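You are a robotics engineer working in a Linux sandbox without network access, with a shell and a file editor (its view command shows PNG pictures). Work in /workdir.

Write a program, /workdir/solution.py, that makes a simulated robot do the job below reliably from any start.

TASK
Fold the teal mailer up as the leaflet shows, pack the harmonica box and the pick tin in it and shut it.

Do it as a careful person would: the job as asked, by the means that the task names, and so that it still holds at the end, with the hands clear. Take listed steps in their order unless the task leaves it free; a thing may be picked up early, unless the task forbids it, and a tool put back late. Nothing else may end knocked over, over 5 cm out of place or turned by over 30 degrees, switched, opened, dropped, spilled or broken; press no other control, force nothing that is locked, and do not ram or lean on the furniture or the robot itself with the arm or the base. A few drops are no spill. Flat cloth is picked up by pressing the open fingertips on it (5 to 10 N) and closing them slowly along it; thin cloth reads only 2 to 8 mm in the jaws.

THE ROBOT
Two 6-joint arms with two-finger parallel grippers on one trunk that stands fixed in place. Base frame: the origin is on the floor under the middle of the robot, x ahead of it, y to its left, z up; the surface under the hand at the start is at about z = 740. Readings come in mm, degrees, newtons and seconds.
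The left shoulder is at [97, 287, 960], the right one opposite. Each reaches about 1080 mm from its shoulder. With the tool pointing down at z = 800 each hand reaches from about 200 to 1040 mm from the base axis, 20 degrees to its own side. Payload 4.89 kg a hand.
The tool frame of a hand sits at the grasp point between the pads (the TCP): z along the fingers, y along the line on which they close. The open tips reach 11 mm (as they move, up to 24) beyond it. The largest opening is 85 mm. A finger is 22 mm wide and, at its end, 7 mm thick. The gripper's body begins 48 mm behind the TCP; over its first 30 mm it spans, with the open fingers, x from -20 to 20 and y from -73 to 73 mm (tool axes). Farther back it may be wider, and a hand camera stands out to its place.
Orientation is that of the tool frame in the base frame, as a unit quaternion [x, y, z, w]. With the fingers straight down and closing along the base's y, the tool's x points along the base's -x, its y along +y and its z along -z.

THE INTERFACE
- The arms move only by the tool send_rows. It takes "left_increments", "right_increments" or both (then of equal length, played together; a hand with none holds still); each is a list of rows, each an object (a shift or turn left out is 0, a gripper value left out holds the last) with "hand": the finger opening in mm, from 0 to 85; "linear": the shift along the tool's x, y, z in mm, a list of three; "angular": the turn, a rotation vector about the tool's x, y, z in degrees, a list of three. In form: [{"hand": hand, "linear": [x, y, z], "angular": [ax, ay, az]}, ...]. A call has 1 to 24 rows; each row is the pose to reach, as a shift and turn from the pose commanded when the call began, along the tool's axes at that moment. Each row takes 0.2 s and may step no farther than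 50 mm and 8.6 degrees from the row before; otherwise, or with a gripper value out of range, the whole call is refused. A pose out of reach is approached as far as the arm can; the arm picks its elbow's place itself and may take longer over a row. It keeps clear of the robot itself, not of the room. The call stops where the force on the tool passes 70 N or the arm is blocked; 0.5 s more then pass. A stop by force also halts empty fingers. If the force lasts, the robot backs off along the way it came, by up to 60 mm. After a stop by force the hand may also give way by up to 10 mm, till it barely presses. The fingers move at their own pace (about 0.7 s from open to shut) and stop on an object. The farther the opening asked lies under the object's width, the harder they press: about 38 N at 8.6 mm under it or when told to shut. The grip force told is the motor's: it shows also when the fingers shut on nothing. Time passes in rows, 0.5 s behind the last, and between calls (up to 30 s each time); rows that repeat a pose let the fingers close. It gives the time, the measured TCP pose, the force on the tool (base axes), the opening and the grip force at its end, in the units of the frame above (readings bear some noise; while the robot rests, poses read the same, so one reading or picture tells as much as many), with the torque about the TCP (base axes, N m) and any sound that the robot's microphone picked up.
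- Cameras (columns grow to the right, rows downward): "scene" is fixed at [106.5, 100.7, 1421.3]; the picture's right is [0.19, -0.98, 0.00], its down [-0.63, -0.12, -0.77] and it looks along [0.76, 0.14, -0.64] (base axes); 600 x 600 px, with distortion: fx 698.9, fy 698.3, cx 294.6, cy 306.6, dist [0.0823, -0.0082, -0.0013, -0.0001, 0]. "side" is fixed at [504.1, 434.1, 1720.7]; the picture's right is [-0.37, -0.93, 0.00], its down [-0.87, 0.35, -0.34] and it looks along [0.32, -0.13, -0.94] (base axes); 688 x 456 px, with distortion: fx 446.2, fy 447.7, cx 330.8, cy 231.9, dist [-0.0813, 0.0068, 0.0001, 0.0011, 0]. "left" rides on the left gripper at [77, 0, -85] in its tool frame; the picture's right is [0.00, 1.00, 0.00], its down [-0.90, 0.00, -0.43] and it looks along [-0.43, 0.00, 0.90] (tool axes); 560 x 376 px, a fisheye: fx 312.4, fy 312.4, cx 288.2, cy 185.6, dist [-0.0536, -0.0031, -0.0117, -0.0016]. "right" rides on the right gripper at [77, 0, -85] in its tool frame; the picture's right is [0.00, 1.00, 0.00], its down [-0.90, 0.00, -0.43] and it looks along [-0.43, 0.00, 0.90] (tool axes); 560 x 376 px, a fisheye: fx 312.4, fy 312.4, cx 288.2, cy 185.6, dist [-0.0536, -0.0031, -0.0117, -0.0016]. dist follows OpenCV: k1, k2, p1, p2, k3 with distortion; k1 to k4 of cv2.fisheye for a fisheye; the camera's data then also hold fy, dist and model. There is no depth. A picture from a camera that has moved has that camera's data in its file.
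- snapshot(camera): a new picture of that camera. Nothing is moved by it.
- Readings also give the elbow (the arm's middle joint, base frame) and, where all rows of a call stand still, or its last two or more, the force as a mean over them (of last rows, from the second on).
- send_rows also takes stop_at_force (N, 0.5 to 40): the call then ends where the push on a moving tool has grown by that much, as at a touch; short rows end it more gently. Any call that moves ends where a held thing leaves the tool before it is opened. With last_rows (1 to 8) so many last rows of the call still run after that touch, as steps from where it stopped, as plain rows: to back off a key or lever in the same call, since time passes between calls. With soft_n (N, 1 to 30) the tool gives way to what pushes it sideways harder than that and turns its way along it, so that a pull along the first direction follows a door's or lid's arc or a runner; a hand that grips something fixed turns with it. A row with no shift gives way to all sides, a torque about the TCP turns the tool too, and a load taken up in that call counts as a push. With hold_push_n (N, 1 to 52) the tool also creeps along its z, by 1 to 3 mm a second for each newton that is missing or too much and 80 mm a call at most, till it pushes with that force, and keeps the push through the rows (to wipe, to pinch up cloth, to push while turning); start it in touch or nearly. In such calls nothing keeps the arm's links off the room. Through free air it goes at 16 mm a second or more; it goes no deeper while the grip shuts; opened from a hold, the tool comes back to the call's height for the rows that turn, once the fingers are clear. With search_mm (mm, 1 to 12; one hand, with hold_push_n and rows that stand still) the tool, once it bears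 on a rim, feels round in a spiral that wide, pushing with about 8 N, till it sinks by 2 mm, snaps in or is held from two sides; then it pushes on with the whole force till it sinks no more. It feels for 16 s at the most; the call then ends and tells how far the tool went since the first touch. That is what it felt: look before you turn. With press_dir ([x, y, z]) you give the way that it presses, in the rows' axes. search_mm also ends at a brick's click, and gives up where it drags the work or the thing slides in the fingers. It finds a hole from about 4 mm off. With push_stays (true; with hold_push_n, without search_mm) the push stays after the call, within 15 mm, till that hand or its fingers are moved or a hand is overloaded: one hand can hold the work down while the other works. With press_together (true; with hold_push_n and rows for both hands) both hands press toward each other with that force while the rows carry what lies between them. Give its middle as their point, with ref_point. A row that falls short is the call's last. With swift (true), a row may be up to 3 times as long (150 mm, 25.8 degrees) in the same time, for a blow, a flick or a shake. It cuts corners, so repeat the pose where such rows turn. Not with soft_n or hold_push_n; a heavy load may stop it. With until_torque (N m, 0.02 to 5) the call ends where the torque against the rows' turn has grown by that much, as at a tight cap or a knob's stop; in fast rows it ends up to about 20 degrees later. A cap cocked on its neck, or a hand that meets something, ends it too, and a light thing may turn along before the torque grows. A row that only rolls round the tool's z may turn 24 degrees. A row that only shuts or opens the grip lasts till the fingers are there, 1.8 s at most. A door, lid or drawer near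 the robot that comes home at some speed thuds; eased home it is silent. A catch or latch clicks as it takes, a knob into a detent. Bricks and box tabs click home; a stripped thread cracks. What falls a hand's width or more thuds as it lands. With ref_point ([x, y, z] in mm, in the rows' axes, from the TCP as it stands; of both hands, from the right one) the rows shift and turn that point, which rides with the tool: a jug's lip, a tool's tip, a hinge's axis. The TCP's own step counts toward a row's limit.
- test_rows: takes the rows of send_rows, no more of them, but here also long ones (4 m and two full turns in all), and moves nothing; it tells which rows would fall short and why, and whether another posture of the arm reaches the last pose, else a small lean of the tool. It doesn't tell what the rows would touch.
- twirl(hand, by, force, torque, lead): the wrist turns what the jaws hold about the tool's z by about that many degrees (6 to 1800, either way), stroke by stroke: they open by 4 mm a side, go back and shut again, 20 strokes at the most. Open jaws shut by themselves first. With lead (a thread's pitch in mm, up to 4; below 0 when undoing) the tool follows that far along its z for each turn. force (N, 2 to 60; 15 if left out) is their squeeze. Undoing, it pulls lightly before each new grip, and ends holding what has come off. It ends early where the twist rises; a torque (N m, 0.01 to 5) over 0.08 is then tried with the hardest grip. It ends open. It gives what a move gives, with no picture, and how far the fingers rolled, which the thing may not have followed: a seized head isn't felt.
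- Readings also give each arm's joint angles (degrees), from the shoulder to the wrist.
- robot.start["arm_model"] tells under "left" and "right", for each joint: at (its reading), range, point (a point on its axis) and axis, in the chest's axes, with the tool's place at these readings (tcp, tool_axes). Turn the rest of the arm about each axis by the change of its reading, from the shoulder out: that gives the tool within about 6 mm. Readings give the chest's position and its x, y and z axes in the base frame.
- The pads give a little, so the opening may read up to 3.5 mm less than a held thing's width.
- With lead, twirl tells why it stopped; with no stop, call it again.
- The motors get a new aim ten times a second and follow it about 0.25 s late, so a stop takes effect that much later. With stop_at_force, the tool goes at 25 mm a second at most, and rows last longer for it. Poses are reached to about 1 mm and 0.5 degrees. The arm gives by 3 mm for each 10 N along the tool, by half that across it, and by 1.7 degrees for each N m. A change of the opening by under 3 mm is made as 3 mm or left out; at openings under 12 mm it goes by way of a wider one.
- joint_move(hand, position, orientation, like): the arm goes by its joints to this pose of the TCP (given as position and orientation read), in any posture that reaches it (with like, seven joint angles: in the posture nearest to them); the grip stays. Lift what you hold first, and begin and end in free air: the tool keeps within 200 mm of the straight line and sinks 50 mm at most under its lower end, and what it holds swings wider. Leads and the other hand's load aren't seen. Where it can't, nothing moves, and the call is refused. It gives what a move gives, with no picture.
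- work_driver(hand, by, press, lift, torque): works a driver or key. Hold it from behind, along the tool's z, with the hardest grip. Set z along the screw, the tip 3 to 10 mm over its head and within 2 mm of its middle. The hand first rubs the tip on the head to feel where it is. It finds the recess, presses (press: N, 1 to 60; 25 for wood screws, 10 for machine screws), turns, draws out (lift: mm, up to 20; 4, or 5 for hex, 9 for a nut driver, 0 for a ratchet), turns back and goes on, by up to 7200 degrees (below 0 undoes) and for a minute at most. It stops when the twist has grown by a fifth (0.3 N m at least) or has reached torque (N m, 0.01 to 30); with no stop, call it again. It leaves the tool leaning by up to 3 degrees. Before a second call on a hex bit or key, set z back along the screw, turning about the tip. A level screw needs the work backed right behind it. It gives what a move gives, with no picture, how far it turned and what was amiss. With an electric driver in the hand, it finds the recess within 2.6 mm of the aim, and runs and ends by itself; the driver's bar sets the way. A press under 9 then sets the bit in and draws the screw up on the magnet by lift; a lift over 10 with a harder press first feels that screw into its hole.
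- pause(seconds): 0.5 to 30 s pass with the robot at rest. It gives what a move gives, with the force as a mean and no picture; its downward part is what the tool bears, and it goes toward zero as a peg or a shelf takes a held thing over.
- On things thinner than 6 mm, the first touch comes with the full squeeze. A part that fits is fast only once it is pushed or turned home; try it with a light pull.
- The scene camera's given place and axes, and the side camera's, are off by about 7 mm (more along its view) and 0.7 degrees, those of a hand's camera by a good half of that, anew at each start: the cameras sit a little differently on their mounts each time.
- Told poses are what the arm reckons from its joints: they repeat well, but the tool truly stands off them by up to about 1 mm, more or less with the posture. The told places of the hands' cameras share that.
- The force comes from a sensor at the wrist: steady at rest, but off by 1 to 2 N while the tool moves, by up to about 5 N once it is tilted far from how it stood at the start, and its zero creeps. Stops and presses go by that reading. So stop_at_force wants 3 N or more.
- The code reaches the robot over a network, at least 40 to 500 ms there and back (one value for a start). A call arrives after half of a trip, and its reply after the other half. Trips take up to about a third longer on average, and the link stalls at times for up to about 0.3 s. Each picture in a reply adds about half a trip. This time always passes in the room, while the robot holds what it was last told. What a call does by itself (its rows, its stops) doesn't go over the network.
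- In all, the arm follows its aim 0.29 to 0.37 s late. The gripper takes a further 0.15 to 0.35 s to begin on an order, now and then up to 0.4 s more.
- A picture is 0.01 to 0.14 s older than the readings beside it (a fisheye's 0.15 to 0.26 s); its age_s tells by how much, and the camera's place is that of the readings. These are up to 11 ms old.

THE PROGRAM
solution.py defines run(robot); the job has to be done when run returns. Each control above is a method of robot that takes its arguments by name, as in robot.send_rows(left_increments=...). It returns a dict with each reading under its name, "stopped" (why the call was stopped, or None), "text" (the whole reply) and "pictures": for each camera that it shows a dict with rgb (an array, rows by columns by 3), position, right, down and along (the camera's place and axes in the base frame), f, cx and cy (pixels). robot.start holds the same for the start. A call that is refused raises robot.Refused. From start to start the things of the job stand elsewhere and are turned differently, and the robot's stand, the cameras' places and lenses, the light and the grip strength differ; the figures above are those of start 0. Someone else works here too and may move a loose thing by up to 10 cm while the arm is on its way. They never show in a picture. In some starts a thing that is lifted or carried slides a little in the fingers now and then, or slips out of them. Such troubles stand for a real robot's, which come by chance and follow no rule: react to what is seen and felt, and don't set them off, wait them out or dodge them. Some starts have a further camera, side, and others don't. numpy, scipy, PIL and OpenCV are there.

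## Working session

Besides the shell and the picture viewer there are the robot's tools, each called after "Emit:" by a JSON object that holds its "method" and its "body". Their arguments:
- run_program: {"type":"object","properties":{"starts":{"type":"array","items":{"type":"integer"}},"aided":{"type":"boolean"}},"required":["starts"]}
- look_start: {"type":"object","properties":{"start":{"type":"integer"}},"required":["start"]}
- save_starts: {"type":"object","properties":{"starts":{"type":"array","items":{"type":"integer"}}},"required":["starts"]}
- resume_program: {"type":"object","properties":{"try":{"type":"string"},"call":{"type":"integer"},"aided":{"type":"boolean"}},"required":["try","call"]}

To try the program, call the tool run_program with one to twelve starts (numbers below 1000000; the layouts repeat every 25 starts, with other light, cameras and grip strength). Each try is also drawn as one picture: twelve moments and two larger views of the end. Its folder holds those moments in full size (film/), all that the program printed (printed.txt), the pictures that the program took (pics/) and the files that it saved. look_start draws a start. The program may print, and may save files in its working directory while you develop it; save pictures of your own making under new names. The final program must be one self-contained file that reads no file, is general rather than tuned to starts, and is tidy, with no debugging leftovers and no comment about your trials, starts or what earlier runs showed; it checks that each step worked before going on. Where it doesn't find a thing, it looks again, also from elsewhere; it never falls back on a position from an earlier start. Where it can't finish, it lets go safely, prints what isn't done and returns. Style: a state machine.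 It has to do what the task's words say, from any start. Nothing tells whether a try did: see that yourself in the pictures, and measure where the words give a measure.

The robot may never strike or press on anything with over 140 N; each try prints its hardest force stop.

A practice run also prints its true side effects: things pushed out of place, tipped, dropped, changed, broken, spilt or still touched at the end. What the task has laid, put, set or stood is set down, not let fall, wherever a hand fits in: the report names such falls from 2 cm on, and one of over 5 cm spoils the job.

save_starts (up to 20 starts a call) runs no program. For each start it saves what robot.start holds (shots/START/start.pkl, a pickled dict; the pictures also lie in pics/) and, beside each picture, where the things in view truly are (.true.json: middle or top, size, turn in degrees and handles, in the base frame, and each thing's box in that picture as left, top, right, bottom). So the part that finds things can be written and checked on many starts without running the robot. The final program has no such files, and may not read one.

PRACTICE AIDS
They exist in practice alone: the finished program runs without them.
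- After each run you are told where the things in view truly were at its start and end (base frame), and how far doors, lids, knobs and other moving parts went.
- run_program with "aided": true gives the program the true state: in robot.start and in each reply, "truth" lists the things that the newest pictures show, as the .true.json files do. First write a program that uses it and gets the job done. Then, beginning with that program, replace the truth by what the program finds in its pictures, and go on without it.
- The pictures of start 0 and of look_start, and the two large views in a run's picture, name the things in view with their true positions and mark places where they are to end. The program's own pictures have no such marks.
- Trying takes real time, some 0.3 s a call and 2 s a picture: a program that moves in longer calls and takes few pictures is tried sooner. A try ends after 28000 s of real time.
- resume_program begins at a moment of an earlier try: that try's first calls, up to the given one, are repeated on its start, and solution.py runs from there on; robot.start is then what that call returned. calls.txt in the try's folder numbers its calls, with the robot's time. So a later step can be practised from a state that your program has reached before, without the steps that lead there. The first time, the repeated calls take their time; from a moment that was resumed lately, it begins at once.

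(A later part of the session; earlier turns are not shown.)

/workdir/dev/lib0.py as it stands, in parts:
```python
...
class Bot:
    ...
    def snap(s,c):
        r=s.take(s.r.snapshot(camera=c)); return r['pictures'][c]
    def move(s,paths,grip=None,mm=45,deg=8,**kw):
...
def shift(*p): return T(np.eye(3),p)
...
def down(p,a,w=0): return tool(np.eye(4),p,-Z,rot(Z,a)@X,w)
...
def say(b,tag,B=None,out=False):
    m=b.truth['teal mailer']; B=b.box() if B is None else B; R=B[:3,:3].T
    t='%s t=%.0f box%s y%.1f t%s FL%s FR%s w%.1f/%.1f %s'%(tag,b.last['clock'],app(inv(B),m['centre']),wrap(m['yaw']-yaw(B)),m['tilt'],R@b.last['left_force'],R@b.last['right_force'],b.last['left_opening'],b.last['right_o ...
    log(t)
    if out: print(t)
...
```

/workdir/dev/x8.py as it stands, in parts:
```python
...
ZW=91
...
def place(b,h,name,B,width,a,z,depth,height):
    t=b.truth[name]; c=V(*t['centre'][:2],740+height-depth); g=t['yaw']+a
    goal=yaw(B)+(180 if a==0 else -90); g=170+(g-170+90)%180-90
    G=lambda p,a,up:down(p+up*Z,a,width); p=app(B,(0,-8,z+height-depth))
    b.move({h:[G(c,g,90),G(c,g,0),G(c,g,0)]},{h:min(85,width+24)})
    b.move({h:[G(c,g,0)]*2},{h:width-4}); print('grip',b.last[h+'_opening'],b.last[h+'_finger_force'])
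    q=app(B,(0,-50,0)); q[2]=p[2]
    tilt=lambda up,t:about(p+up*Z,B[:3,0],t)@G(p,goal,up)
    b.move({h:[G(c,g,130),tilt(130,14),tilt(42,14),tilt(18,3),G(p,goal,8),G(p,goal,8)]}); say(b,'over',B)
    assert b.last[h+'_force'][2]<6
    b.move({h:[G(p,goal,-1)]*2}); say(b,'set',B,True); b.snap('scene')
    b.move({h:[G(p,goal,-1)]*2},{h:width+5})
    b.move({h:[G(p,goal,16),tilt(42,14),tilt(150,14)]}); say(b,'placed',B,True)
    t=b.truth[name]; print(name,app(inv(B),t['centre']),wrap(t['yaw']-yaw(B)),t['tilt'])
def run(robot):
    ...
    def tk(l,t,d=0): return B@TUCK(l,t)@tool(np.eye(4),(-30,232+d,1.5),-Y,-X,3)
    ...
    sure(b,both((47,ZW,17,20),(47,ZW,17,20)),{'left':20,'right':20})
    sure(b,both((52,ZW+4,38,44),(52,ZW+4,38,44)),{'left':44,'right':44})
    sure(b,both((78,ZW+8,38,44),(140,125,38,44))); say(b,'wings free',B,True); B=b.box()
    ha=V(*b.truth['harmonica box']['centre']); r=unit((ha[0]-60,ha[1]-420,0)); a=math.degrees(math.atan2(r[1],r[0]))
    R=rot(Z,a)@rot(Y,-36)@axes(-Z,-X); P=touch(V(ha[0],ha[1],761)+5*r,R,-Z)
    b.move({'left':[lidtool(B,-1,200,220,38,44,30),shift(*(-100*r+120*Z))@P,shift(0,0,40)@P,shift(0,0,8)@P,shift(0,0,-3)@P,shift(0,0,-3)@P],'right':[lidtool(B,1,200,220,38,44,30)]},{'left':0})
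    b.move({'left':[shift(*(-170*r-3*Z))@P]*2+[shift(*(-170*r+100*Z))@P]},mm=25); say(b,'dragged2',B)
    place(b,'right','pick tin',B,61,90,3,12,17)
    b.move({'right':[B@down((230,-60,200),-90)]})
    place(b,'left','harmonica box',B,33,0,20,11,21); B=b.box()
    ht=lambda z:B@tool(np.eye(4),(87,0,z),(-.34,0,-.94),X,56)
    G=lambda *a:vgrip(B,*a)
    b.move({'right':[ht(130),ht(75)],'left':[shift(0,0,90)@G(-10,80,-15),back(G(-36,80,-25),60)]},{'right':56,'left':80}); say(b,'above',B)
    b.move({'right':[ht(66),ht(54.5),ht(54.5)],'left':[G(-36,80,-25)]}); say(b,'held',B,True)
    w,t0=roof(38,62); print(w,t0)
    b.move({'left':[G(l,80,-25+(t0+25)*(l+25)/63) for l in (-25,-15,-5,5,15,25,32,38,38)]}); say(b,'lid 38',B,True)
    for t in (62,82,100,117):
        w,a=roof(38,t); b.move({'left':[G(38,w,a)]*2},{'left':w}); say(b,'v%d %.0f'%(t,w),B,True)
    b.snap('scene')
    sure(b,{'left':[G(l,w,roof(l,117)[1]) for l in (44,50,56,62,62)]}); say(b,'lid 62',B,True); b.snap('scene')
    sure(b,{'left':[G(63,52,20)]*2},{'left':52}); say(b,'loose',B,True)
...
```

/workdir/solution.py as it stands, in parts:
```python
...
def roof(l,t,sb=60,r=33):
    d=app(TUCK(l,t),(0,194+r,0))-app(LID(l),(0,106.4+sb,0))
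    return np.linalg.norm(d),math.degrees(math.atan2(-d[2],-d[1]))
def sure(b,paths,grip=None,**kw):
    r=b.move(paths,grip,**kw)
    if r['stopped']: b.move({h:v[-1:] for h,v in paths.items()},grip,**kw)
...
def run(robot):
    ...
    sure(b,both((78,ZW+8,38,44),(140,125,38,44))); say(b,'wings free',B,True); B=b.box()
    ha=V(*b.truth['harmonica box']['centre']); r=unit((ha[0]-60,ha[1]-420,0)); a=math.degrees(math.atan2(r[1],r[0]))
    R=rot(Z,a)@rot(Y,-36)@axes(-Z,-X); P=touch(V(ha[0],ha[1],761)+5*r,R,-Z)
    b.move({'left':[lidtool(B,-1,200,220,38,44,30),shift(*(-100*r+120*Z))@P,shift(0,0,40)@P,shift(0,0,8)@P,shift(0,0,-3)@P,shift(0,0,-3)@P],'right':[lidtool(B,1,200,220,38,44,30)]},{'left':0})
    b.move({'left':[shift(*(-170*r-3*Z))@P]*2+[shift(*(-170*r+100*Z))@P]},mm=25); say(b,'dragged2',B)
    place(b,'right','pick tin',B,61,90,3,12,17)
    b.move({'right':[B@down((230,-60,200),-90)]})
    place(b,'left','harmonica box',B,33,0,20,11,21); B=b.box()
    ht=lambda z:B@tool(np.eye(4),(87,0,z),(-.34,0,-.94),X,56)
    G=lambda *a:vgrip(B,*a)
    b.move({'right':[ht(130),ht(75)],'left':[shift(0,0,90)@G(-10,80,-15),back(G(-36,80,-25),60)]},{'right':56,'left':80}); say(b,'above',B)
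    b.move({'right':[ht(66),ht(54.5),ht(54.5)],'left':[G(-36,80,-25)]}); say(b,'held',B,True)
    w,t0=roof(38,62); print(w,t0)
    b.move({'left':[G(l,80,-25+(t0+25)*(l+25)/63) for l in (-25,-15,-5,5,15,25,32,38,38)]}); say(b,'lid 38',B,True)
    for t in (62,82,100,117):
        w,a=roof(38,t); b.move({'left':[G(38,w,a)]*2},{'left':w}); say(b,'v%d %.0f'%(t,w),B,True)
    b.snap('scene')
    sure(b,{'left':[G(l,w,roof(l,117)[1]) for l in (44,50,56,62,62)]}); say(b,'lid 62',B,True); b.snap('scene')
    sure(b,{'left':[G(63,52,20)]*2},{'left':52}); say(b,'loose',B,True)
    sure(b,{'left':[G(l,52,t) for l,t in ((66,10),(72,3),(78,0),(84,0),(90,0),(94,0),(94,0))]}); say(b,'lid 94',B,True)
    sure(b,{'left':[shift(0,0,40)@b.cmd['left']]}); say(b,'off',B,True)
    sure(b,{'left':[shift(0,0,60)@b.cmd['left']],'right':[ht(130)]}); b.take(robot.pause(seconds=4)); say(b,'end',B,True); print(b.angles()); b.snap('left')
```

Emit:
{"method": "resume_program", "body": {"try": "016_start2", "call": 82, "aided": true}}

```text
start 2: the program ran to its end; ended at 242 s after 57 calls; force stops 0; side effects: none; picture: runs/021_start2/film.png
truly, at the start (base frame, mm): teal mailer middle [767.0, 331.0, 741.0], turned -128.0 degrees; harmonica box middle [1040.0, 521.0, 750.0], turned 9.0 degrees; teal mailer inside top [770.0, 329.0, 743.0], turned -128.0 degrees; pick tin middle [592.0, 90.0, 748.0], turned 23.0 degrees; yellow patch plug middle [654.0, -68.0, 747.0], turned -43.0 degrees; yellow patch plug middle [682.0, -96.0, 747.0], turned -43.0 degrees; yellow patch lead middle [581.0, -169.0, 743.0]; blue patch plug middle [710.0, -124.0, 747.0], turned -43.0 degrees; teal mailer right inner wall middle [655.0, 189.0, 741.0], turned to -0.0 degrees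 (shut 90.0, open 0.0); blue patch plug middle [739.0, -152.0, 747.0], turned -43.0 degrees; blue patch lead middle [637.0, -225.0, 743.0]; teal mailer right wall top middle [676.0, 215.0, 741.0], turned to -0.0 degrees (shut 90.0, open 0.0); purple patch plug middle [767.0, -181.0, 747.0], turned -43.0 degrees; teal mailer right outer wall middle [697.0, 242.0, 741.0], turned to -0.0 degrees (shut 90.0, open 0.0); teal mailer right front ear middle [647.0, 299.0, 741.0], turned to -0.0 degrees (shut 90.0, open 0.0); teal mailer right back ear middle [764.0, 207.0, 741.0], turned to 0.0 degrees (shut 90.0, open 0.0)
truly, at the end (base frame, mm): teal mailer middle [449.0, 90.0, 786.0], turned -78.0 degrees; harmonica box middle [621.0, 194.0, 750.0], turned -78.0 degrees; teal mailer inside top [451.0, 91.0, 782.0], turned -78.0 degrees; pick tin middle [465.0, 87.0, 764.0], turned 104.0 degrees; teal mailer right outer wall middle [496.0, 15.0, 792.0], turned to 89.6 degrees (shut 90.0, open 0.0); teal mailer front wall middle [469.0, 95.0, 836.0], turned to 91.2 degrees (shut 90.0, open 0.0); teal mailer right inner wall middle [496.0, 22.0, 792.0], turned to 97.9 degrees (shut 90.0, open 0.0); teal mailer right wall top middle [525.0, 25.0, 798.0], turned to 81.4 degrees (shut 90.0, open 0.0); teal mailer left front ear middle [454.0, 174.0, 816.0], turned to 89.4 degrees (shut 90.0, open 0.0); teal mailer right lid wing middle [575.0, 46.0, 769.0], turned to 94.4 degrees (shut 90.0, open 0.0); teal mailer left outer wall middle [461.0, 178.0, 792.0], turned to 89.6 degrees (shut 90.0, open 0.0); teal mailer back wall middle [487.0, 99.0, 747.0], turned to 90.5 degrees (shut 90.0, open 0.0); teal mailer left wall top middle [491.0, 182.0, 798.0], turned to 85.2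 degrees (shut 90.0, open 0.0); teal mailer lid middle [558.0, 114.0, 748.0], turned to -19.8 degrees (shut 90.0, open 0.0); teal mailer left lid wing middle [547.0, 180.0, 769.0], turned to 102.9 degrees (shut 90.0, open 0.0); yellow patch plug middle [653.0, -65.0, 747.0], turned -46.0 degrees
truly, parts that move: teal mailer right inner wall turns from 90 (shut) to 0 (open) degrees: -0 at the start, -0 to 98.2 on the way, 97.9 at the end; teal mailer right wall top turns from 90 (shut) to 0 (open) degrees: -0 at the start, -0 to 81.4 on the way, 81.4 at the end; teal mailer right outer wall turns from 90 (shut) to 0 (open) degrees: -0 at the start, -0 to 89.6 on the way, 89.6 at the end; teal mailer right front ear turns from 90 (shut) to 0 (open) degrees: -0 at the start, -0 to -0 on the way, -0 at the end; teal mailer right back ear turns from 90 (shut) to 0 (open) degrees: 0 at the start, 0 to 0 on the way, 0 at the end; teal mailer front wall turns from 90 (shut) to 0 (open) degrees: 90.5 at the start, 89.5 to 91.3 on the way, 91.2 at the end; teal mailer tuck flap turns from 90 (shut) to 0 (open) degrees: 55.6 at the start, 54.8 to 116.5 on the way, 59.4 at the end; teal mailer back wall turns from 90 (shut) to 0 (open) degrees: 91 at the start, 89.1 to 91 on the way, 90.5 at the end
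3.9 llw=172 l=-25 rlw=38 tf=60
wing rolling t=169 box[-0.  0.  5.] y0.0 t2 FL[ 1.  -0.7 -0.2] FR[ 0.8  3.5 -0.3] w7.2/43.7 llw=172 l=-25 rlw=75 tf=60
wing rolling t=170 box[1.3 1.8 4. ] y2.0 t1 FL[-0.2 -0.5 -0.3] FR[0.4 1.4 0.6] w7.2/43.9 llw=172 l=-25 rlw=136 tf=60
wing 0 t=172 box[ 1.  -0.1  5. ] y1.0 t2 FL[-0.3 -1.4 -0.2] FR[1.1 3.  0.6] w7.2/6.5 llw=172 l=-25 rlw=172 tf=60
wings free t=177 box[-2.8  1.4  1. ] y0.0 t0 FL[ 1.7 -0.7  0.1] FR[-0.9  2.1  0. ] w43.9/43.9 llw=103 l=-24 rlw=95 tf=60
grip 61.2 17.4
set t=197 box[0. 0. 1.] y0.0 t0 FL[-0.6 -1.8  0.4] FR[-0.1 -0.7  3.1] w0.0/61.2 llw=103 l=-24
placed t=200 box[0. 0. 1.] y0.0 t0 FL[-0.1 -1.8 -0.1] FR[-0.5 -0.3 -0.2] w0.0/66.0 llw=103 l=-24 rlw=95 tf=60
pick tin [-0.1 -8.1 11. ] -180.0 0
grip 32.9 8.7
set t=212 box[  84.2 -191.6   41. ] y2.0 t63 FL[-0.   0.7 -0.5] FR[-0.9 -0.4  0.4] w33.1/66.0 llw=103 l=-26 rlw=94 tf=60
placed t=216 box[  85.6 -188.7   44. ] y3.0 t72 FL[-0.4 -1.3 -0.9] FR[-0.6 -0.6  0.1] w38.4/66.0 llw=103 l=-24 rlw=94 tf=59
harmonica box [ 0.  -7.1 10. ] 1.0 0
held t=221 box[-8.   0.5 46. ] y1.0 t78 FL[-0.2  0.4 -0.8] FR[-0.2  0.6  0.6] w79.7/56.4 l=-21 rlw=94
53.56170879574323 -18.023563255373507
lid 38 t=224 box[-8.   0.5 46. ] y1.0 t78 FL[ 0.4  0.3 -0.3] FR[-0.3  1.4  0.2] w79.7/56.4 l=-21 rlw=94
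v62 54 t=225 box[-8.   0.5 46. ] y1.0 t78 FL[-0.8 -0.3 -1. ] FR[-0.4  1.2  0.2] w53.5/56.4 l=-21 rlw=94
v82 48 t=226 box[-8.   0.5 46. ] y1.0 t78 FL[ 0.1  0.2 -0.8] FR[-0.3  1.1  0.3] w47.5/56.4 l=-21 rlw=94
v100 41 t=227 box[-8.   0.5 46. ] y1.0 t78 FL[-1.1  0.1 -0.6] FR[-0.4  0.9  0.3] w41.5/56.4 l=-21 rlw=94
v117 35 t=229 box[-8.   0.5 46. ] y1.0 t78 FL[-0.7 -1.3 -0.1] FR[-0.2  1.2  0.4] w34.8/56.4 l=-21 rlw=94
lid 62 t=230 box[-8.   0.5 46. ] y1.0 t78 FL[-0.9 -2.3  0.8] FR[-0.1  1.4  0.3] w34.8/56.4 l=-21 rlw=94
loose t=232 box[-9.2 -0.2 45. ] y1.0 t77 FL[ 0.3 -1.1  0.5] FR[0.  1.2 0.4] w52.1/56.4 l=-21 rlw=94
lid 94 t=235 box[ -8.4 -11.6  41. ] y1.0 t62 FL[-5.9 -1.8 29.5] FR[-0.5  1.   0.3] w60.5/56.4 l=-21 rlw=94
off t=236 box[-7.9  1.5 46. ] y1.0 t79 FL[ 0.5 -0.5 -0.4] FR[-1.   0.8  0.1] w53.3/56.4 l=-20 rlw=94
end t=242 box[-7.9  1.5 46. ] y1.0 t79 FL[-0.7 -0.5 -0.6] FR[-0.1  0.8  0. ] w52.3/56.4 l=-20 rlw=94
{'right outer wall': 89.6, 'front wall': 91.2, 'right inner wall': 97.9, 'right wall top': 81.4, 'left front ear': 89.4, 'left inner wall': 94.1, 'right lid wing': 94.4, 'left outer wall': 89.6, 'back wall': 90.5, 'left wall top': 85.2, 'left back ear': 89.4, 'lid': -19.8}
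```

```bash
cd /workdir; cat runs/021_start2/log.txt | head -24
```

```text
tuck held t=145 box[-0.  0.  5.] y0.0 t2 FL[ 0.4 -3.   0.6] FR[-1.7  0.5 -0.7] w3.6/3.1 llw=1 l=2 tf=55
tuck 116 t=147 box[-1.1 -0.9  5. ] y0.0 t2 FL[ 3.1 -0.5  7.1] FR[-3.2  0.4  0.1] w3.6/2.9 llw=1 l=-55 tf=116
tuck free t=151 box[-0.  0.  5.] y0.0 t2 FL[-0.8 -1.4  0.4] FR[-0.7  0.9 -0.8] w40.1/2.9 l=-23 tf=60
behind wing t=156 box[-1.1 -0.9  5. ] y0.0 t2 FL[-0.  -0.9  0. ] FR[-0.6  0.9  0.2] w43.9/2.9 llw=1 l=-23
wing rolling t=157 box[-1.1 -0.9  7. ] y1.0 t2 FL[-0.1  0.1 -1.4] FR[0.7 0.3 0.8] w43.7/3.1 llw=31 l=-14
wing rolling t=158 box[-1.   0.1  7. ] y0.0 t2 FL[-0.6  0.4 -1.6] FR[1.2 0.1 0.2] w43.7/2.9 llw=81 l=-16
wing rolling t=160 box[-0.  0.  5.] y0.0 t2 FL[ 0.  -1.4  0.3] FR[ 0.3  1.8 -0.7] w43.9/3.1 llw=148 l=-22 tf=60
wing 0 t=161 box[-1.1 -0.9  5. ] y0.0 t2 FL[-0.5 -1.  -0.2] FR[ 1.1  1.4 -0.3] w7.2/2.9 llw=172 l=-24 tf=60
R over t=165 box[0.1 1.  4. ] y1.0 t1 FL[ 0.9 -0.6  0. ] FR[-0.9  2.3  0.2] w7.2/43.9 llw=172 l=-25 tf=60
behind wing t=166 box[-0.  0.  4.] y1.0 t1 FL[ 1.2 -1.1  0.2] FR[-0.   2.5  0.5] w7.2/43.9 llw=172 l=-25 tf=60
wing rolling t=168 box[-0.1 -1.   4. ] y0.0 t2 FL[ 0.9 -2.4  0.1] FR[ 0.1  4.3 -0.3] w7.2/43.9 llw=172 l=-25 rlw=38 tf=60
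wing rolling t=169 box[-0.  0.  5.] y0.0 t2 FL[ 1.  -0.7 -0.2] FR[ 0.8  3.5 -0.3] w7.2/43.7 llw=172 l=-25 rlw=75 tf=60
wing rolling t=170 box[1.3 1.8 4. ] y2.0 t1 FL[-0.2 -0.5 -0.3] FR[0.4 1.4 0.6] w7.2/43.9 llw=172 l=-25 rlw=136 tf=60
wing 0 t=172 box[ 1.  -0.1  5. ] y1.0 t2 FL[-0.3 -1.4 -0.2] FR[1.1 3.  0.6] w7.2/6.5 llw=172 l=-25 rlw=172 tf=60
wings free t=177 box[-2.8  1.4  1. ] y0.0 t0 FL[ 1.7 -0.7  0.1] FR[-0.9  2.1  0. ] w43.9/43.9 llw=103 l=-24 rlw=95 tf=60
dragged2 t=186 box[0. 0. 1.] y0.0 t0 FL[-0.3 -1.8 -1.2] FR[-0.5  1.7  0.1] w0.0/43.9 l=-24 rlw=95 tf=60
over t=196 box[0. 0. 1.] y0.0 t0 FL[-0.6 -1.8  0.2] FR[-0.5 -0.3  0. ] w0.0/61.2 llw=103 l=-24
set t=197 box[0. 0. 1.] y0.0 t0 FL[-0.6 -1.8  0.4] FR[-0.1 -0.7  3.1] w0.0/61.2 llw=103 l=-24
placed t=200 box[0. 0. 1.] y0.0 t0 FL[-0.1 -1.8 -0.1] FR[-0.5 -0.3 -0.2] w0.0/66.0 llw=103 l=-24 rlw=95 tf=60
over t=212 box[  83.2 -191.4   40. ] y2.0 t60 FL[-0.  -0.1 -0.8] FR[-0.6 -0.3  0.3] w33.1/66.0 llw=103 l=-26 rlw=94 tf=60
set t=212 box[  84.2 -191.6   41. ] y2.0 t63 FL[-0.   0.7 -0.5] FR[-0.9 -0.4  0.4] w33.1/66.0 llw=103 l=-26 rlw=94 tf=60
placed t=216 box[  85.6 -188.7   44. ] y3.0 t72 FL[-0.4 -1.3 -0.9] FR[-0.6 -0.6  0.1] w38.4/66.0 llw=103 l=-24 rlw=94 tf=59
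above t=219 box[ 0.4 -3.1 45. ] y0.0 t69 FL[ 0.6  0.6 -1.2] FR[-0.3  1.4  5.6] w79.9/61.9 llw=103 l=-21 rlw=94
held t=221 box[-8.   0.5 46. ] y1.0 t78 FL[-0.2  0.4 -0.8] FR[-0.2  0.6  0.6] w79.7/56.4 l=-21 rlw=94
```

```bash
cd /workdir/dev; grep -n "" ../runs/021_start2/calls.txt | sed -n '112,128p' | cut -d: -f2; python3 - <<'E'
s=open('x8.py').read()
s=s.replace("b.move({h:[G(c,g,130),tilt(130,14),tilt(42,14)","b.move({h:[G(c,g,220),tilt(200,14),tilt(42,14)").replace("tilt(42,14),tilt(150,14)]","tilt(42,14),tilt(200,14)]")
open('x8.py','w').write(s)
a=s.index("    def tk("); c=s.index("    b.move({'right':[B@down((230")
s=s[:a]+s[c:]
s=s.replace("shift(0,0,90)@G(-10,80,-15)","shift(0,0,110)@G(-10,80,-15)")
open('x9.py','w').write(s)
E
cat lib0.py x9.py > ../solution.py
```

```text
112 197.1 s send_rows
113 197.2 s snapshot
114 198.5 s send_rows
115 200.4 s send_rows
116 202.2 s send_rows
117 204.5 s send_rows
118 206.6 s send_rows
119 211.5 s send_rows
120 212.5 s send_rows
121 212.6 s snapshot
122 213.9 s send_rows
123 215.8 s send_rows
124 219.3 s send_rows
125 221.3 s send_rows
126 223.8 s send_rows
127 224.9 s send_rows
128 226.2 s send_rows
```

Emit:
{"method": "resume_program", "body": {"try": "021_start2", "call": 115, "aided": true}}

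```text
start 2: the program ran to its end; ended at 250 s after 27 calls; force stops 0; side effects: none; picture: runs/022_start2/film.png
truly, at the start (base frame, mm): teal mailer middle [767.0, 331.0, 741.0], turned -128.0 degrees; harmonica box middle [1040.0, 521.0, 750.0], turned 9.0 degrees; teal mailer inside top [770.0, 329.0, 743.0], turned -128.0 degrees; pick tin middle [592.0, 90.0, 748.0], turned 23.0 degrees; yellow patch plug middle [654.0, -68.0, 747.0], turned -43.0 degrees; yellow patch plug middle [682.0, -96.0, 747.0], turned -43.0 degrees; yellow patch lead middle [581.0, -169.0, 743.0]; blue patch plug middle [710.0, -124.0, 747.0], turned -43.0 degrees; teal mailer right inner wall middle [655.0, 189.0, 741.0], turned to -0.0 degrees (shut 90.0, open 0.0); blue patch plug middle [739.0, -152.0, 747.0], turned -43.0 degrees; blue patch lead middle [637.0, -225.0, 743.0]; teal mailer right wall top middle [676.0, 215.0, 741.0], turned to -0.0 degrees (shut 90.0, open 0.0); purple patch plug middle [767.0, -181.0, 747.0], turned -43.0 degrees; teal mailer right outer wall middle [697.0, 242.0, 741.0], turned to -0.0 degrees (shut 90.0, open 0.0); teal mailer right front ear middle [647.0, 299.0, 741.0], turned to -0.0 degrees (shut 90.0, open 0.0); teal mailer right back ear middle [764.0, 207.0, 741.0], turned to 0.0 degrees (shut 90.0, open 0.0)
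truly, at the end (base frame, mm): teal mailer middle [651.0, 196.0, 741.0], turned -83.0 degrees; harmonica box middle [639.0, 194.0, 770.0], turned -83.0 degrees; pick tin middle [640.0, 195.0, 751.0], turned 97.0 degrees; teal mailer tuck flap middle [604.0, 190.0, 870.0], turned to 9.1 degrees (shut 90.0, open 0.0); teal mailer right lid wing middle [657.0, 126.0, 812.0], turned to 94.6 degrees (shut 90.0, open 0.0); teal mailer right wall top middle [660.0, 116.0, 803.0], turned to 85.0 degrees (shut 90.0, open 0.0); teal mailer lid middle [662.0, 197.0, 830.0], turned to 51.6 degrees (shut 90.0, open 0.0); teal mailer right outer wall middle [660.0, 113.0, 772.0], turned to 89.6 degrees (shut 90.0, open 0.0); teal mailer left lid wing middle [641.0, 262.0, 812.0], turned to 103.0 degrees (shut 90.0, open 0.0); teal mailer front wall middle [606.0, 190.0, 772.0], turned to 90.6 degrees (shut 90.0, open 0.0); teal mailer left wall top middle [641.0, 275.0, 803.0], turned to 85.1 degrees (shut 90.0, open 0.0); teal mailer back wall middle [696.0, 201.0, 772.0], turned to 90.1 degrees (shut 90.0, open 0.0); teal mailer left inner wall middle [642.0, 271.0, 773.0], turned to 94.2 degrees (shut 90.0, open 0.0); teal mailer left outer wall middle [641.0, 279.0, 772.0], turned to 89.6 degrees (shut 90.0, open 0.0); yellow patch plug middle [653.0, -65.0, 747.0], turned -46.0 degrees; yellow patch plug middle [682.0, -96.0, 747.0], turned -45.0 degrees
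truly, parts that move: teal mailer right inner wall turns from 90 (shut) to 0 (open) degrees: -0 at the start, -0 to 98.2 on the way, 94.3 at the end; teal mailer right wall top turns from 90 (shut) to 0 (open) degrees: -0 at the start, -0 to 85 on the way, 85 at the end; teal mailer right outer wall turns from 90 (shut) to 0 (open) degrees: -0 at the start, -0 to 89.8 on the way, 89.6 at the end; teal mailer right front ear turns from 90 (shut) to 0 (open) degrees: -0 at the start, -0 to -0 on the way, -0 at the end; teal mailer right back ear turns from 90 (shut) to 0 (open) degrees: 0 at the start, 0 to 0 on the way, 0 at the end; teal mailer front wall turns from 90 (shut) to 0 (open) degrees: 90.5 at the start, 89.5 to 91.3 on the way, 90.6 at the end; teal mailer tuck flap turns from 90 (shut) to 0 (open) degrees: 55.6 at the start, -14 to 116.5 on the way, 9.1 at the end; teal mailer back wall turns from 90 (shut) to 0 (open) degrees: 91 at the start, 89.1 to 91.3 on the way, 90.1 at the end
grip 32.9 8.3
set t=214 box[0. 0. 1.] y0.0 t0 FL[-0.2 -0.5  2.8] FR[-0.8  0.1  0.2] w32.9/66.0 llw=103 l=-24
placed t=218 box[0. 0. 1.] y0.0 t0 FL[ 0.2 -0.2 -0.8] FR[-0.4 -0.1  0.2] w38.4/66.0 llw=103 l=-24 rlw=95 tf=60
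harmonica box [ 0.7 -9.2 30. ] 0.0 0
held t=224 box[0. 0. 1.] y0.0 t0 FL[-0.1  0.2 -0.8] FR[ 0.4 -0.6 15.3] w79.9/58.1 llw=103 l=-24 rlw=95 tf=60
53.56170879574323 -18.023563255373507
lid 38 t=227 box[0. 0. 1.] y0.0 t0 FL[-0.5  3.2  1. ] FR[ 0.3 -0.6 15.2] w80.4/58.1 llw=103 l=34 rlw=95 tf=60
v62 54 t=228 box[-0.1 -1.   1. ] y0.0 t0 FL[0.1 7.9 5.3] FR[ 0.1 -0.6 15.2] w70.3/58.1 llw=103 l=20 rlw=95 tf=75
v82 48 t=230 box[-0.4 -3.   1. ] y1.0 t0 FL[1.  8.6 3.2] FR[-0.5 -1.1 15.1] w63.6/58.1 llw=103 l=20 rlw=95 tf=92
v100 41 t=232 box[-0.6 -4.   1. ] y1.0 t0 FL[-0.7  7.1  1.9] FR[ 0.6 -1.6 15.1] w58.1/58.1 llw=103 l=20 rlw=95 tf=104
v117 35 t=234 box[-0.7 -5.   2. ] y1.0 t0 FL[-1.7  6.1  0.3] FR[ 0.3 -1.8 15.1] w52.1/58.1 llw=103 l=20 rlw=95 tf=115
lid 62 t=235 box[-0.7 -5.   1. ] y1.0 t0 FL[-4.8  2.1  9.8] FR[ 0.  -1.8 14.4] w52.1/58.1 llw=103 l=45 rlw=95 tf=115
loose t=237 box[-0.7 -5.   1. ] y2.0 t0 FL[-0.1  7.1  7.7] FR[ 0.2 -2.  15. ] w66.5/58.1 llw=103 l=45 rlw=95 tf=88
stopped: stopped in row 8 (right hand): the held thing left the tool; the comma []
lid 94 t=242 box[ 1.5 25.   1. ] y-1.0 t0 FL[-0.7 -6.5 12. ] FR[-1.3  1.5  3.4] w55.9/56.4 llw=103 l=91 rlw=95 tf=-12
stopped: stopped in row 1 (left hand): the held thing left the tool; the comman []
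off t=244 box[ 0.8 27.2  1. ] y-1.0 t0 FL[-0.2  0.8 -0.2] FR[-0.5  1.1  0.9] w52.1/56.4 llw=103 l=67 rlw=95 tf=9
end t=250 box[ 0.8 27.2  1. ] y-1.0 t0 FL[-0.  -0.9 -0.9] FR[-0.6  0.8 -0.1] w51.6/55.9 llw=103 l=52 rlw=95 tf=9
{'tuck flap': 9.1, 'right lid wing': 94.6, 'right wall top': 85.0, 'lid': 51.6, 'right inner wall': 94.3, 'right outer wall': 89.6, 'left lid wing': 103.0, 'front wall': 90.6, 'left wall top': 85.1, 'back wall': 90.1, 'left front ear': 89.4, 'left inner wall': 94.2}
```

```bash
cd /workdir/dev; tail -22 ../runs/022_start2/calls.txt | head -9; python3 - <<'E'
s=open('x9.py').read()
a=s.index("    b.move({'right':[B@down((230"); c=s.index("    ht=lambda")
s=s[:a]+s[c:]
a=s.index("    b.move({'right':[ht(130)"); c=s.index("    sure(b,{'left':[shift(0,0,40)")
s=s[:a]+'''    b.cmd['right']=ht(54.5)
    b.move({'left':[G(l,80,-30) for l in (-25,-15,-5,5,15,25,32,38,42,42)]}); say(b,'lid 42',B,True)
    b.move({'left':[G(42,54,-32)]*2},{'left':54}); say(b,'54',B,True)
    for t in (75,97,117):
        w,a=roof(41,t); b.move({'left':[G(41,w,a)]*2},{'left':w}); say(b,'v%d %.0f'%(t,w),B,True)
    b.snap('scene')
    for k in ((46,50),(55,),(60,),(64,)):
        sure(b,{'left':[G(l,w,roof(l,117)[1]) for l in k]}); say(b,'lid %d'%k[-1],B,True)
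    b.snap('scene')
    sure(b,{'left':[G(65,52,20)]*2},{'left':52}); say(b,'loose',B,True)
    sure(b,{'left':[G(l,52,t) for l,t in ((68,10),(73,3),(79,0),(85,0),(90,0),(95,0),(95,0))]}); say(b,'lid 95',B,True)
'''+s[c:]
open('x10.py','w').write(s)
E
cat lib0.py x10.py > ../solution.py
```

```text
121 214.0 s send_rows
122 214.1 s snapshot
123 215.6 s send_rows
124 217.7 s send_rows
125 222.0 s send_rows
126 224.3 s send_rows
127 226.8 s send_rows
128 227.9 s send_rows
129 229.7 s send_rows
```

Emit:
{"method": "resume_program", "body": {"try": "022_start2", "call": 126, "aided": true}}

```text
start 2: the program ran to its end; ended at 247 s after 18 calls; force stops 0; side effects: none; picture: runs/023_start2/film.png
truly, at the start (base frame, mm): teal mailer middle [767.0, 331.0, 741.0], turned -128.0 degrees; harmonica box middle [1040.0, 521.0, 750.0], turned 9.0 degrees; teal mailer inside top [770.0, 329.0, 743.0], turned -128.0 degrees; pick tin middle [592.0, 90.0, 748.0], turned 23.0 degrees; yellow patch plug middle [654.0, -68.0, 747.0], turned -43.0 degrees; yellow patch plug middle [682.0, -96.0, 747.0], turned -43.0 degrees; yellow patch lead middle [581.0, -169.0, 743.0]; blue patch plug middle [710.0, -124.0, 747.0], turned -43.0 degrees; teal mailer right inner wall middle [655.0, 189.0, 741.0], turned to -0.0 degrees (shut 90.0, open 0.0); blue patch plug middle [739.0, -152.0, 747.0], turned -43.0 degrees; blue patch lead middle [637.0, -225.0, 743.0]; teal mailer right wall top middle [676.0, 215.0, 741.0], turned to -0.0 degrees (shut 90.0, open 0.0); purple patch plug middle [767.0, -181.0, 747.0], turned -43.0 degrees; teal mailer right outer wall middle [697.0, 242.0, 741.0], turned to -0.0 degrees (shut 90.0, open 0.0); teal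 mailer right front ear middle [647.0, 299.0, 741.0], turned to -0.0 degrees (shut 90.0, open 0.0); teal mailer right back ear middle [764.0, 207.0, 741.0], turned to 0.0 degrees (shut 90.0, open 0.0)
truly, at the end (base frame, mm): teal mailer middle [623.0, 193.0, 741.0], turned -82.0 degrees; pick tin middle [615.0, 192.0, 751.0], turned 99.0 degrees; teal mailer right wall top middle [634.0, 114.0, 803.0], turned to 81.1 degrees (shut 90.0, open 0.0); teal mailer right lid wing middle [635.0, 124.0, 779.0], turned to 94.7 degrees (shut 90.0, open 0.0); teal mailer right inner wall middle [634.0, 118.0, 774.0], turned to 98.1 degrees (shut 90.0, open 0.0); teal mailer right outer wall middle [635.0, 111.0, 772.0], turned to 89.6 degrees (shut 90.0, open 0.0); teal mailer lid middle [623.0, 193.0, 800.0], turned to 91.5 degrees (shut 90.0, open 0.0); teal mailer left wall top middle [611.0, 273.0, 803.0], turned to 85.1 degrees (shut 90.0, open 0.0); teal mailer front wall middle [577.0, 187.0, 772.0], turned to 89.2 degrees (shut 90.0, open 0.0); teal mailer tuck flap middle [580.0, 187.0, 771.0], turned to 88.1 degrees (shut 90.0, open 0.0); teal mailer back wall middle [667.0, 200.0, 772.0], turned to 91.2 degrees (shut 90.0, open 0.0); teal mailer left lid wing middle [615.0, 260.0, 779.0], turned to 103.1 degrees (shut 90.0, open 0.0); teal mailer left inner wall middle [611.0, 269.0, 773.0], turned to 94.2 degrees (shut 90.0, open 0.0); teal mailer left outer wall middle [610.0, 276.0, 772.0], turned to 89.6 degrees (shut 90.0, open 0.0); yellow patch plug middle [653.0, -65.0, 747.0], turned -46.0 degrees; yellow patch plug middle [682.0, -96.0, 747.0], turned -45.0 degrees
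truly, parts that move: teal mailer right inner wall turns from 90 (shut) to 0 (open) degrees: -0 at the start, -0 to 98.1 on the way, 98.1 at the end; teal mailer right wall top turns from 90 (shut) to 0 (open) degrees: -0 at the start, -0 to 81.1 on the way, 81.1 at the end; teal mailer right outer wall turns from 90 (shut) to 0 (open) degrees: -0 at the start, -0 to 89.7 on the way, 89.6 at the end; teal mailer right front ear turns from 90 (shut) to 0 (open) degrees: -0 at the start, -0 to 89.4 on the way, 89.3 at the end; teal mailer right back ear turns from 90 (shut) to 0 (open) degrees: 0 at the start, 0 to 0 on the way, 0 at the end; teal mailer tuck flap turns from 90 (shut) to 0 (open) degrees: 60 at the start, 59.9 to 115.3 on the way, 88.1 at the end; teal mailer lid turns from 90 (shut) to 0 (open) degrees: -24.5 at the start, -24.5 to 91.5 on the way, 91.5 at the end; teal mailer left lid wing turns from 90 (shut) to 0 (open) degrees: 103.3 at the start, 103.1 to 103.3 on the way, 103.1 at the end
lid 42 t=227 box[0. 0. 1.] y0.0 t0 FL[-0.3  2.4  1.1] FR[ 0.4 -0.4 15.2] w80.4/58.1 llw=103 l=37 rlw=95 tf=60
54 t=228 box[-0.3 -2.   1. ] y0.0 t0 FL[-0.1  2.   0.6] FR[ 0.2 -1.1 15.2] w54.7/58.1 llw=103 l=37 rlw=95 tf=60
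v75 50 t=230 box[-0.3 -2.   1. ] y0.0 t0 FL[0.2 0.8 1. ] FR[ 0.3 -0.7 15.4] w49.9/58.1 llw=103 l=38 rlw=95 tf=76
v97 43 t=231 box[-0.3 -2.   1. ] y0.0 t0 FL[-0.6 -0.4  2.2] FR[ 0.3 -0.9 15.3] w43.2/58.1 llw=103 l=38 rlw=95 tf=96
v117 35 t=232 box[-0.3 -2.   1. ] y0.0 t0 FL[-0.  -2.9  3.8] FR[ 0.1 -1.1 14.9] w34.3/58.1 llw=103 l=38 rlw=95 tf=115
lid 50 t=234 box[-0.1 -1.   1. ] y0.0 t0 FL[ 0.5 -2.7  2.9] FR[ 0.1 -0.7 15. ] w34.8/58.1 llw=103 l=47 rlw=95 tf=115
lid 55 t=234 box[-0.1 -1.   1. ] y0.0 t0 FL[-2.5 -3.7  3.7] FR[ 0.2 -1.  15.3] w35.3/58.1 llw=103 l=52 rlw=95 tf=115
lid 60 t=235 box[-0.1 -1.   1. ] y0.0 t0 FL[ 0.5 -5.   4.1] FR[-0.  -0.9 15. ] w35.3/58.1 llw=103 l=57 rlw=95 tf=115
lid 64 t=236 box[-0.1 -1.   1. ] y0.0 t0 FL[ 0.  -4.   2.5] FR[ 0.3 -0.9 15.2] w35.3/58.1 llw=103 l=61 rlw=95 tf=115
loose t=238 box[-0.1 -1.   1. ] y0.0 t0 FL[-0.9  0.4  1.6] FR[ 0.2 -0.8 15.1] w52.3/58.1 llw=103 l=60 rlw=95 tf=108
lid 95 t=240 box[-0.1 -1.   1. ] y0.0 t0 FL[-0.2 -0.4  5.2] FR[ 0.1 -1.1 15.5] w52.8/58.1 llw=103 l=92 rlw=95 tf=88
off t=241 box[-0.1 -1.   1. ] y0.0 t0 FL[ 0.1  0.2 -1. ] FR[ 0.5 -0.1 14.4] w52.1/58.1 llw=103 l=92 rlw=95 tf=88
stopped: stopped in row 2 (right hand): the held thing left the tool; the comma []
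end t=247 box[-0.1 -1.   1. ] y0.0 t0 FL[ 0.7 -0.5 -1.4] FR[-0.7  0.8 -0.1] w52.1/55.9 llw=103 l=92 rlw=95 tf=88
{'right wall top': 81.1, 'right lid wing': 94.7, 'right inner wall': 98.1, 'right outer wall': 89.6, 'right front ear': 89.3, 'lid': 91.5, 'left wall top': 85.1, 'front wall': 89.2, 'tuck flap': 88.1, 'back wall': 91.2, 'left lid wing': 103.1, 'left front ear': 89.4}
```

View /workdir/runs/023_start2/film.png

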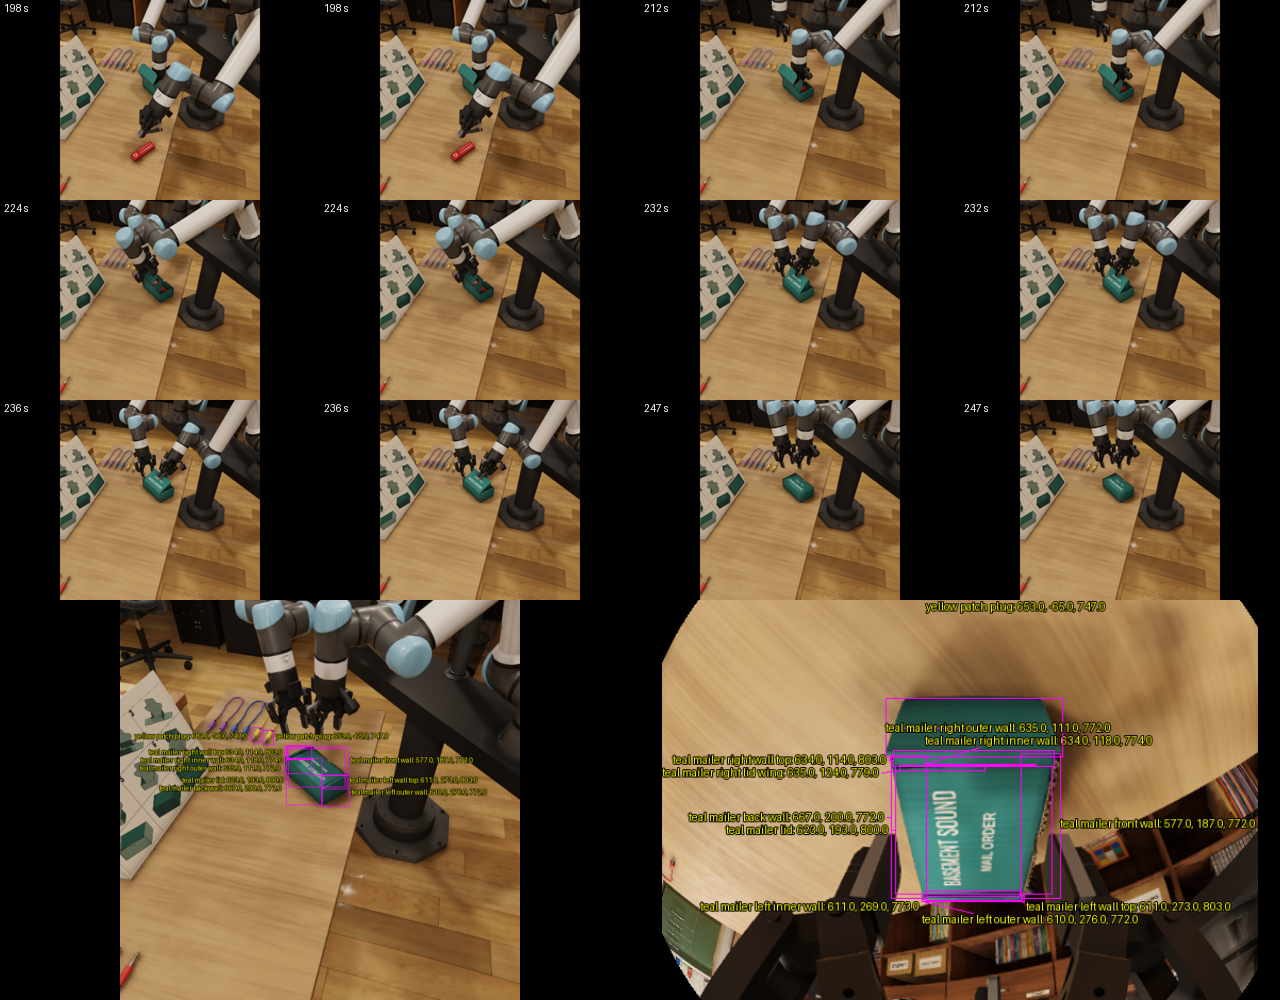

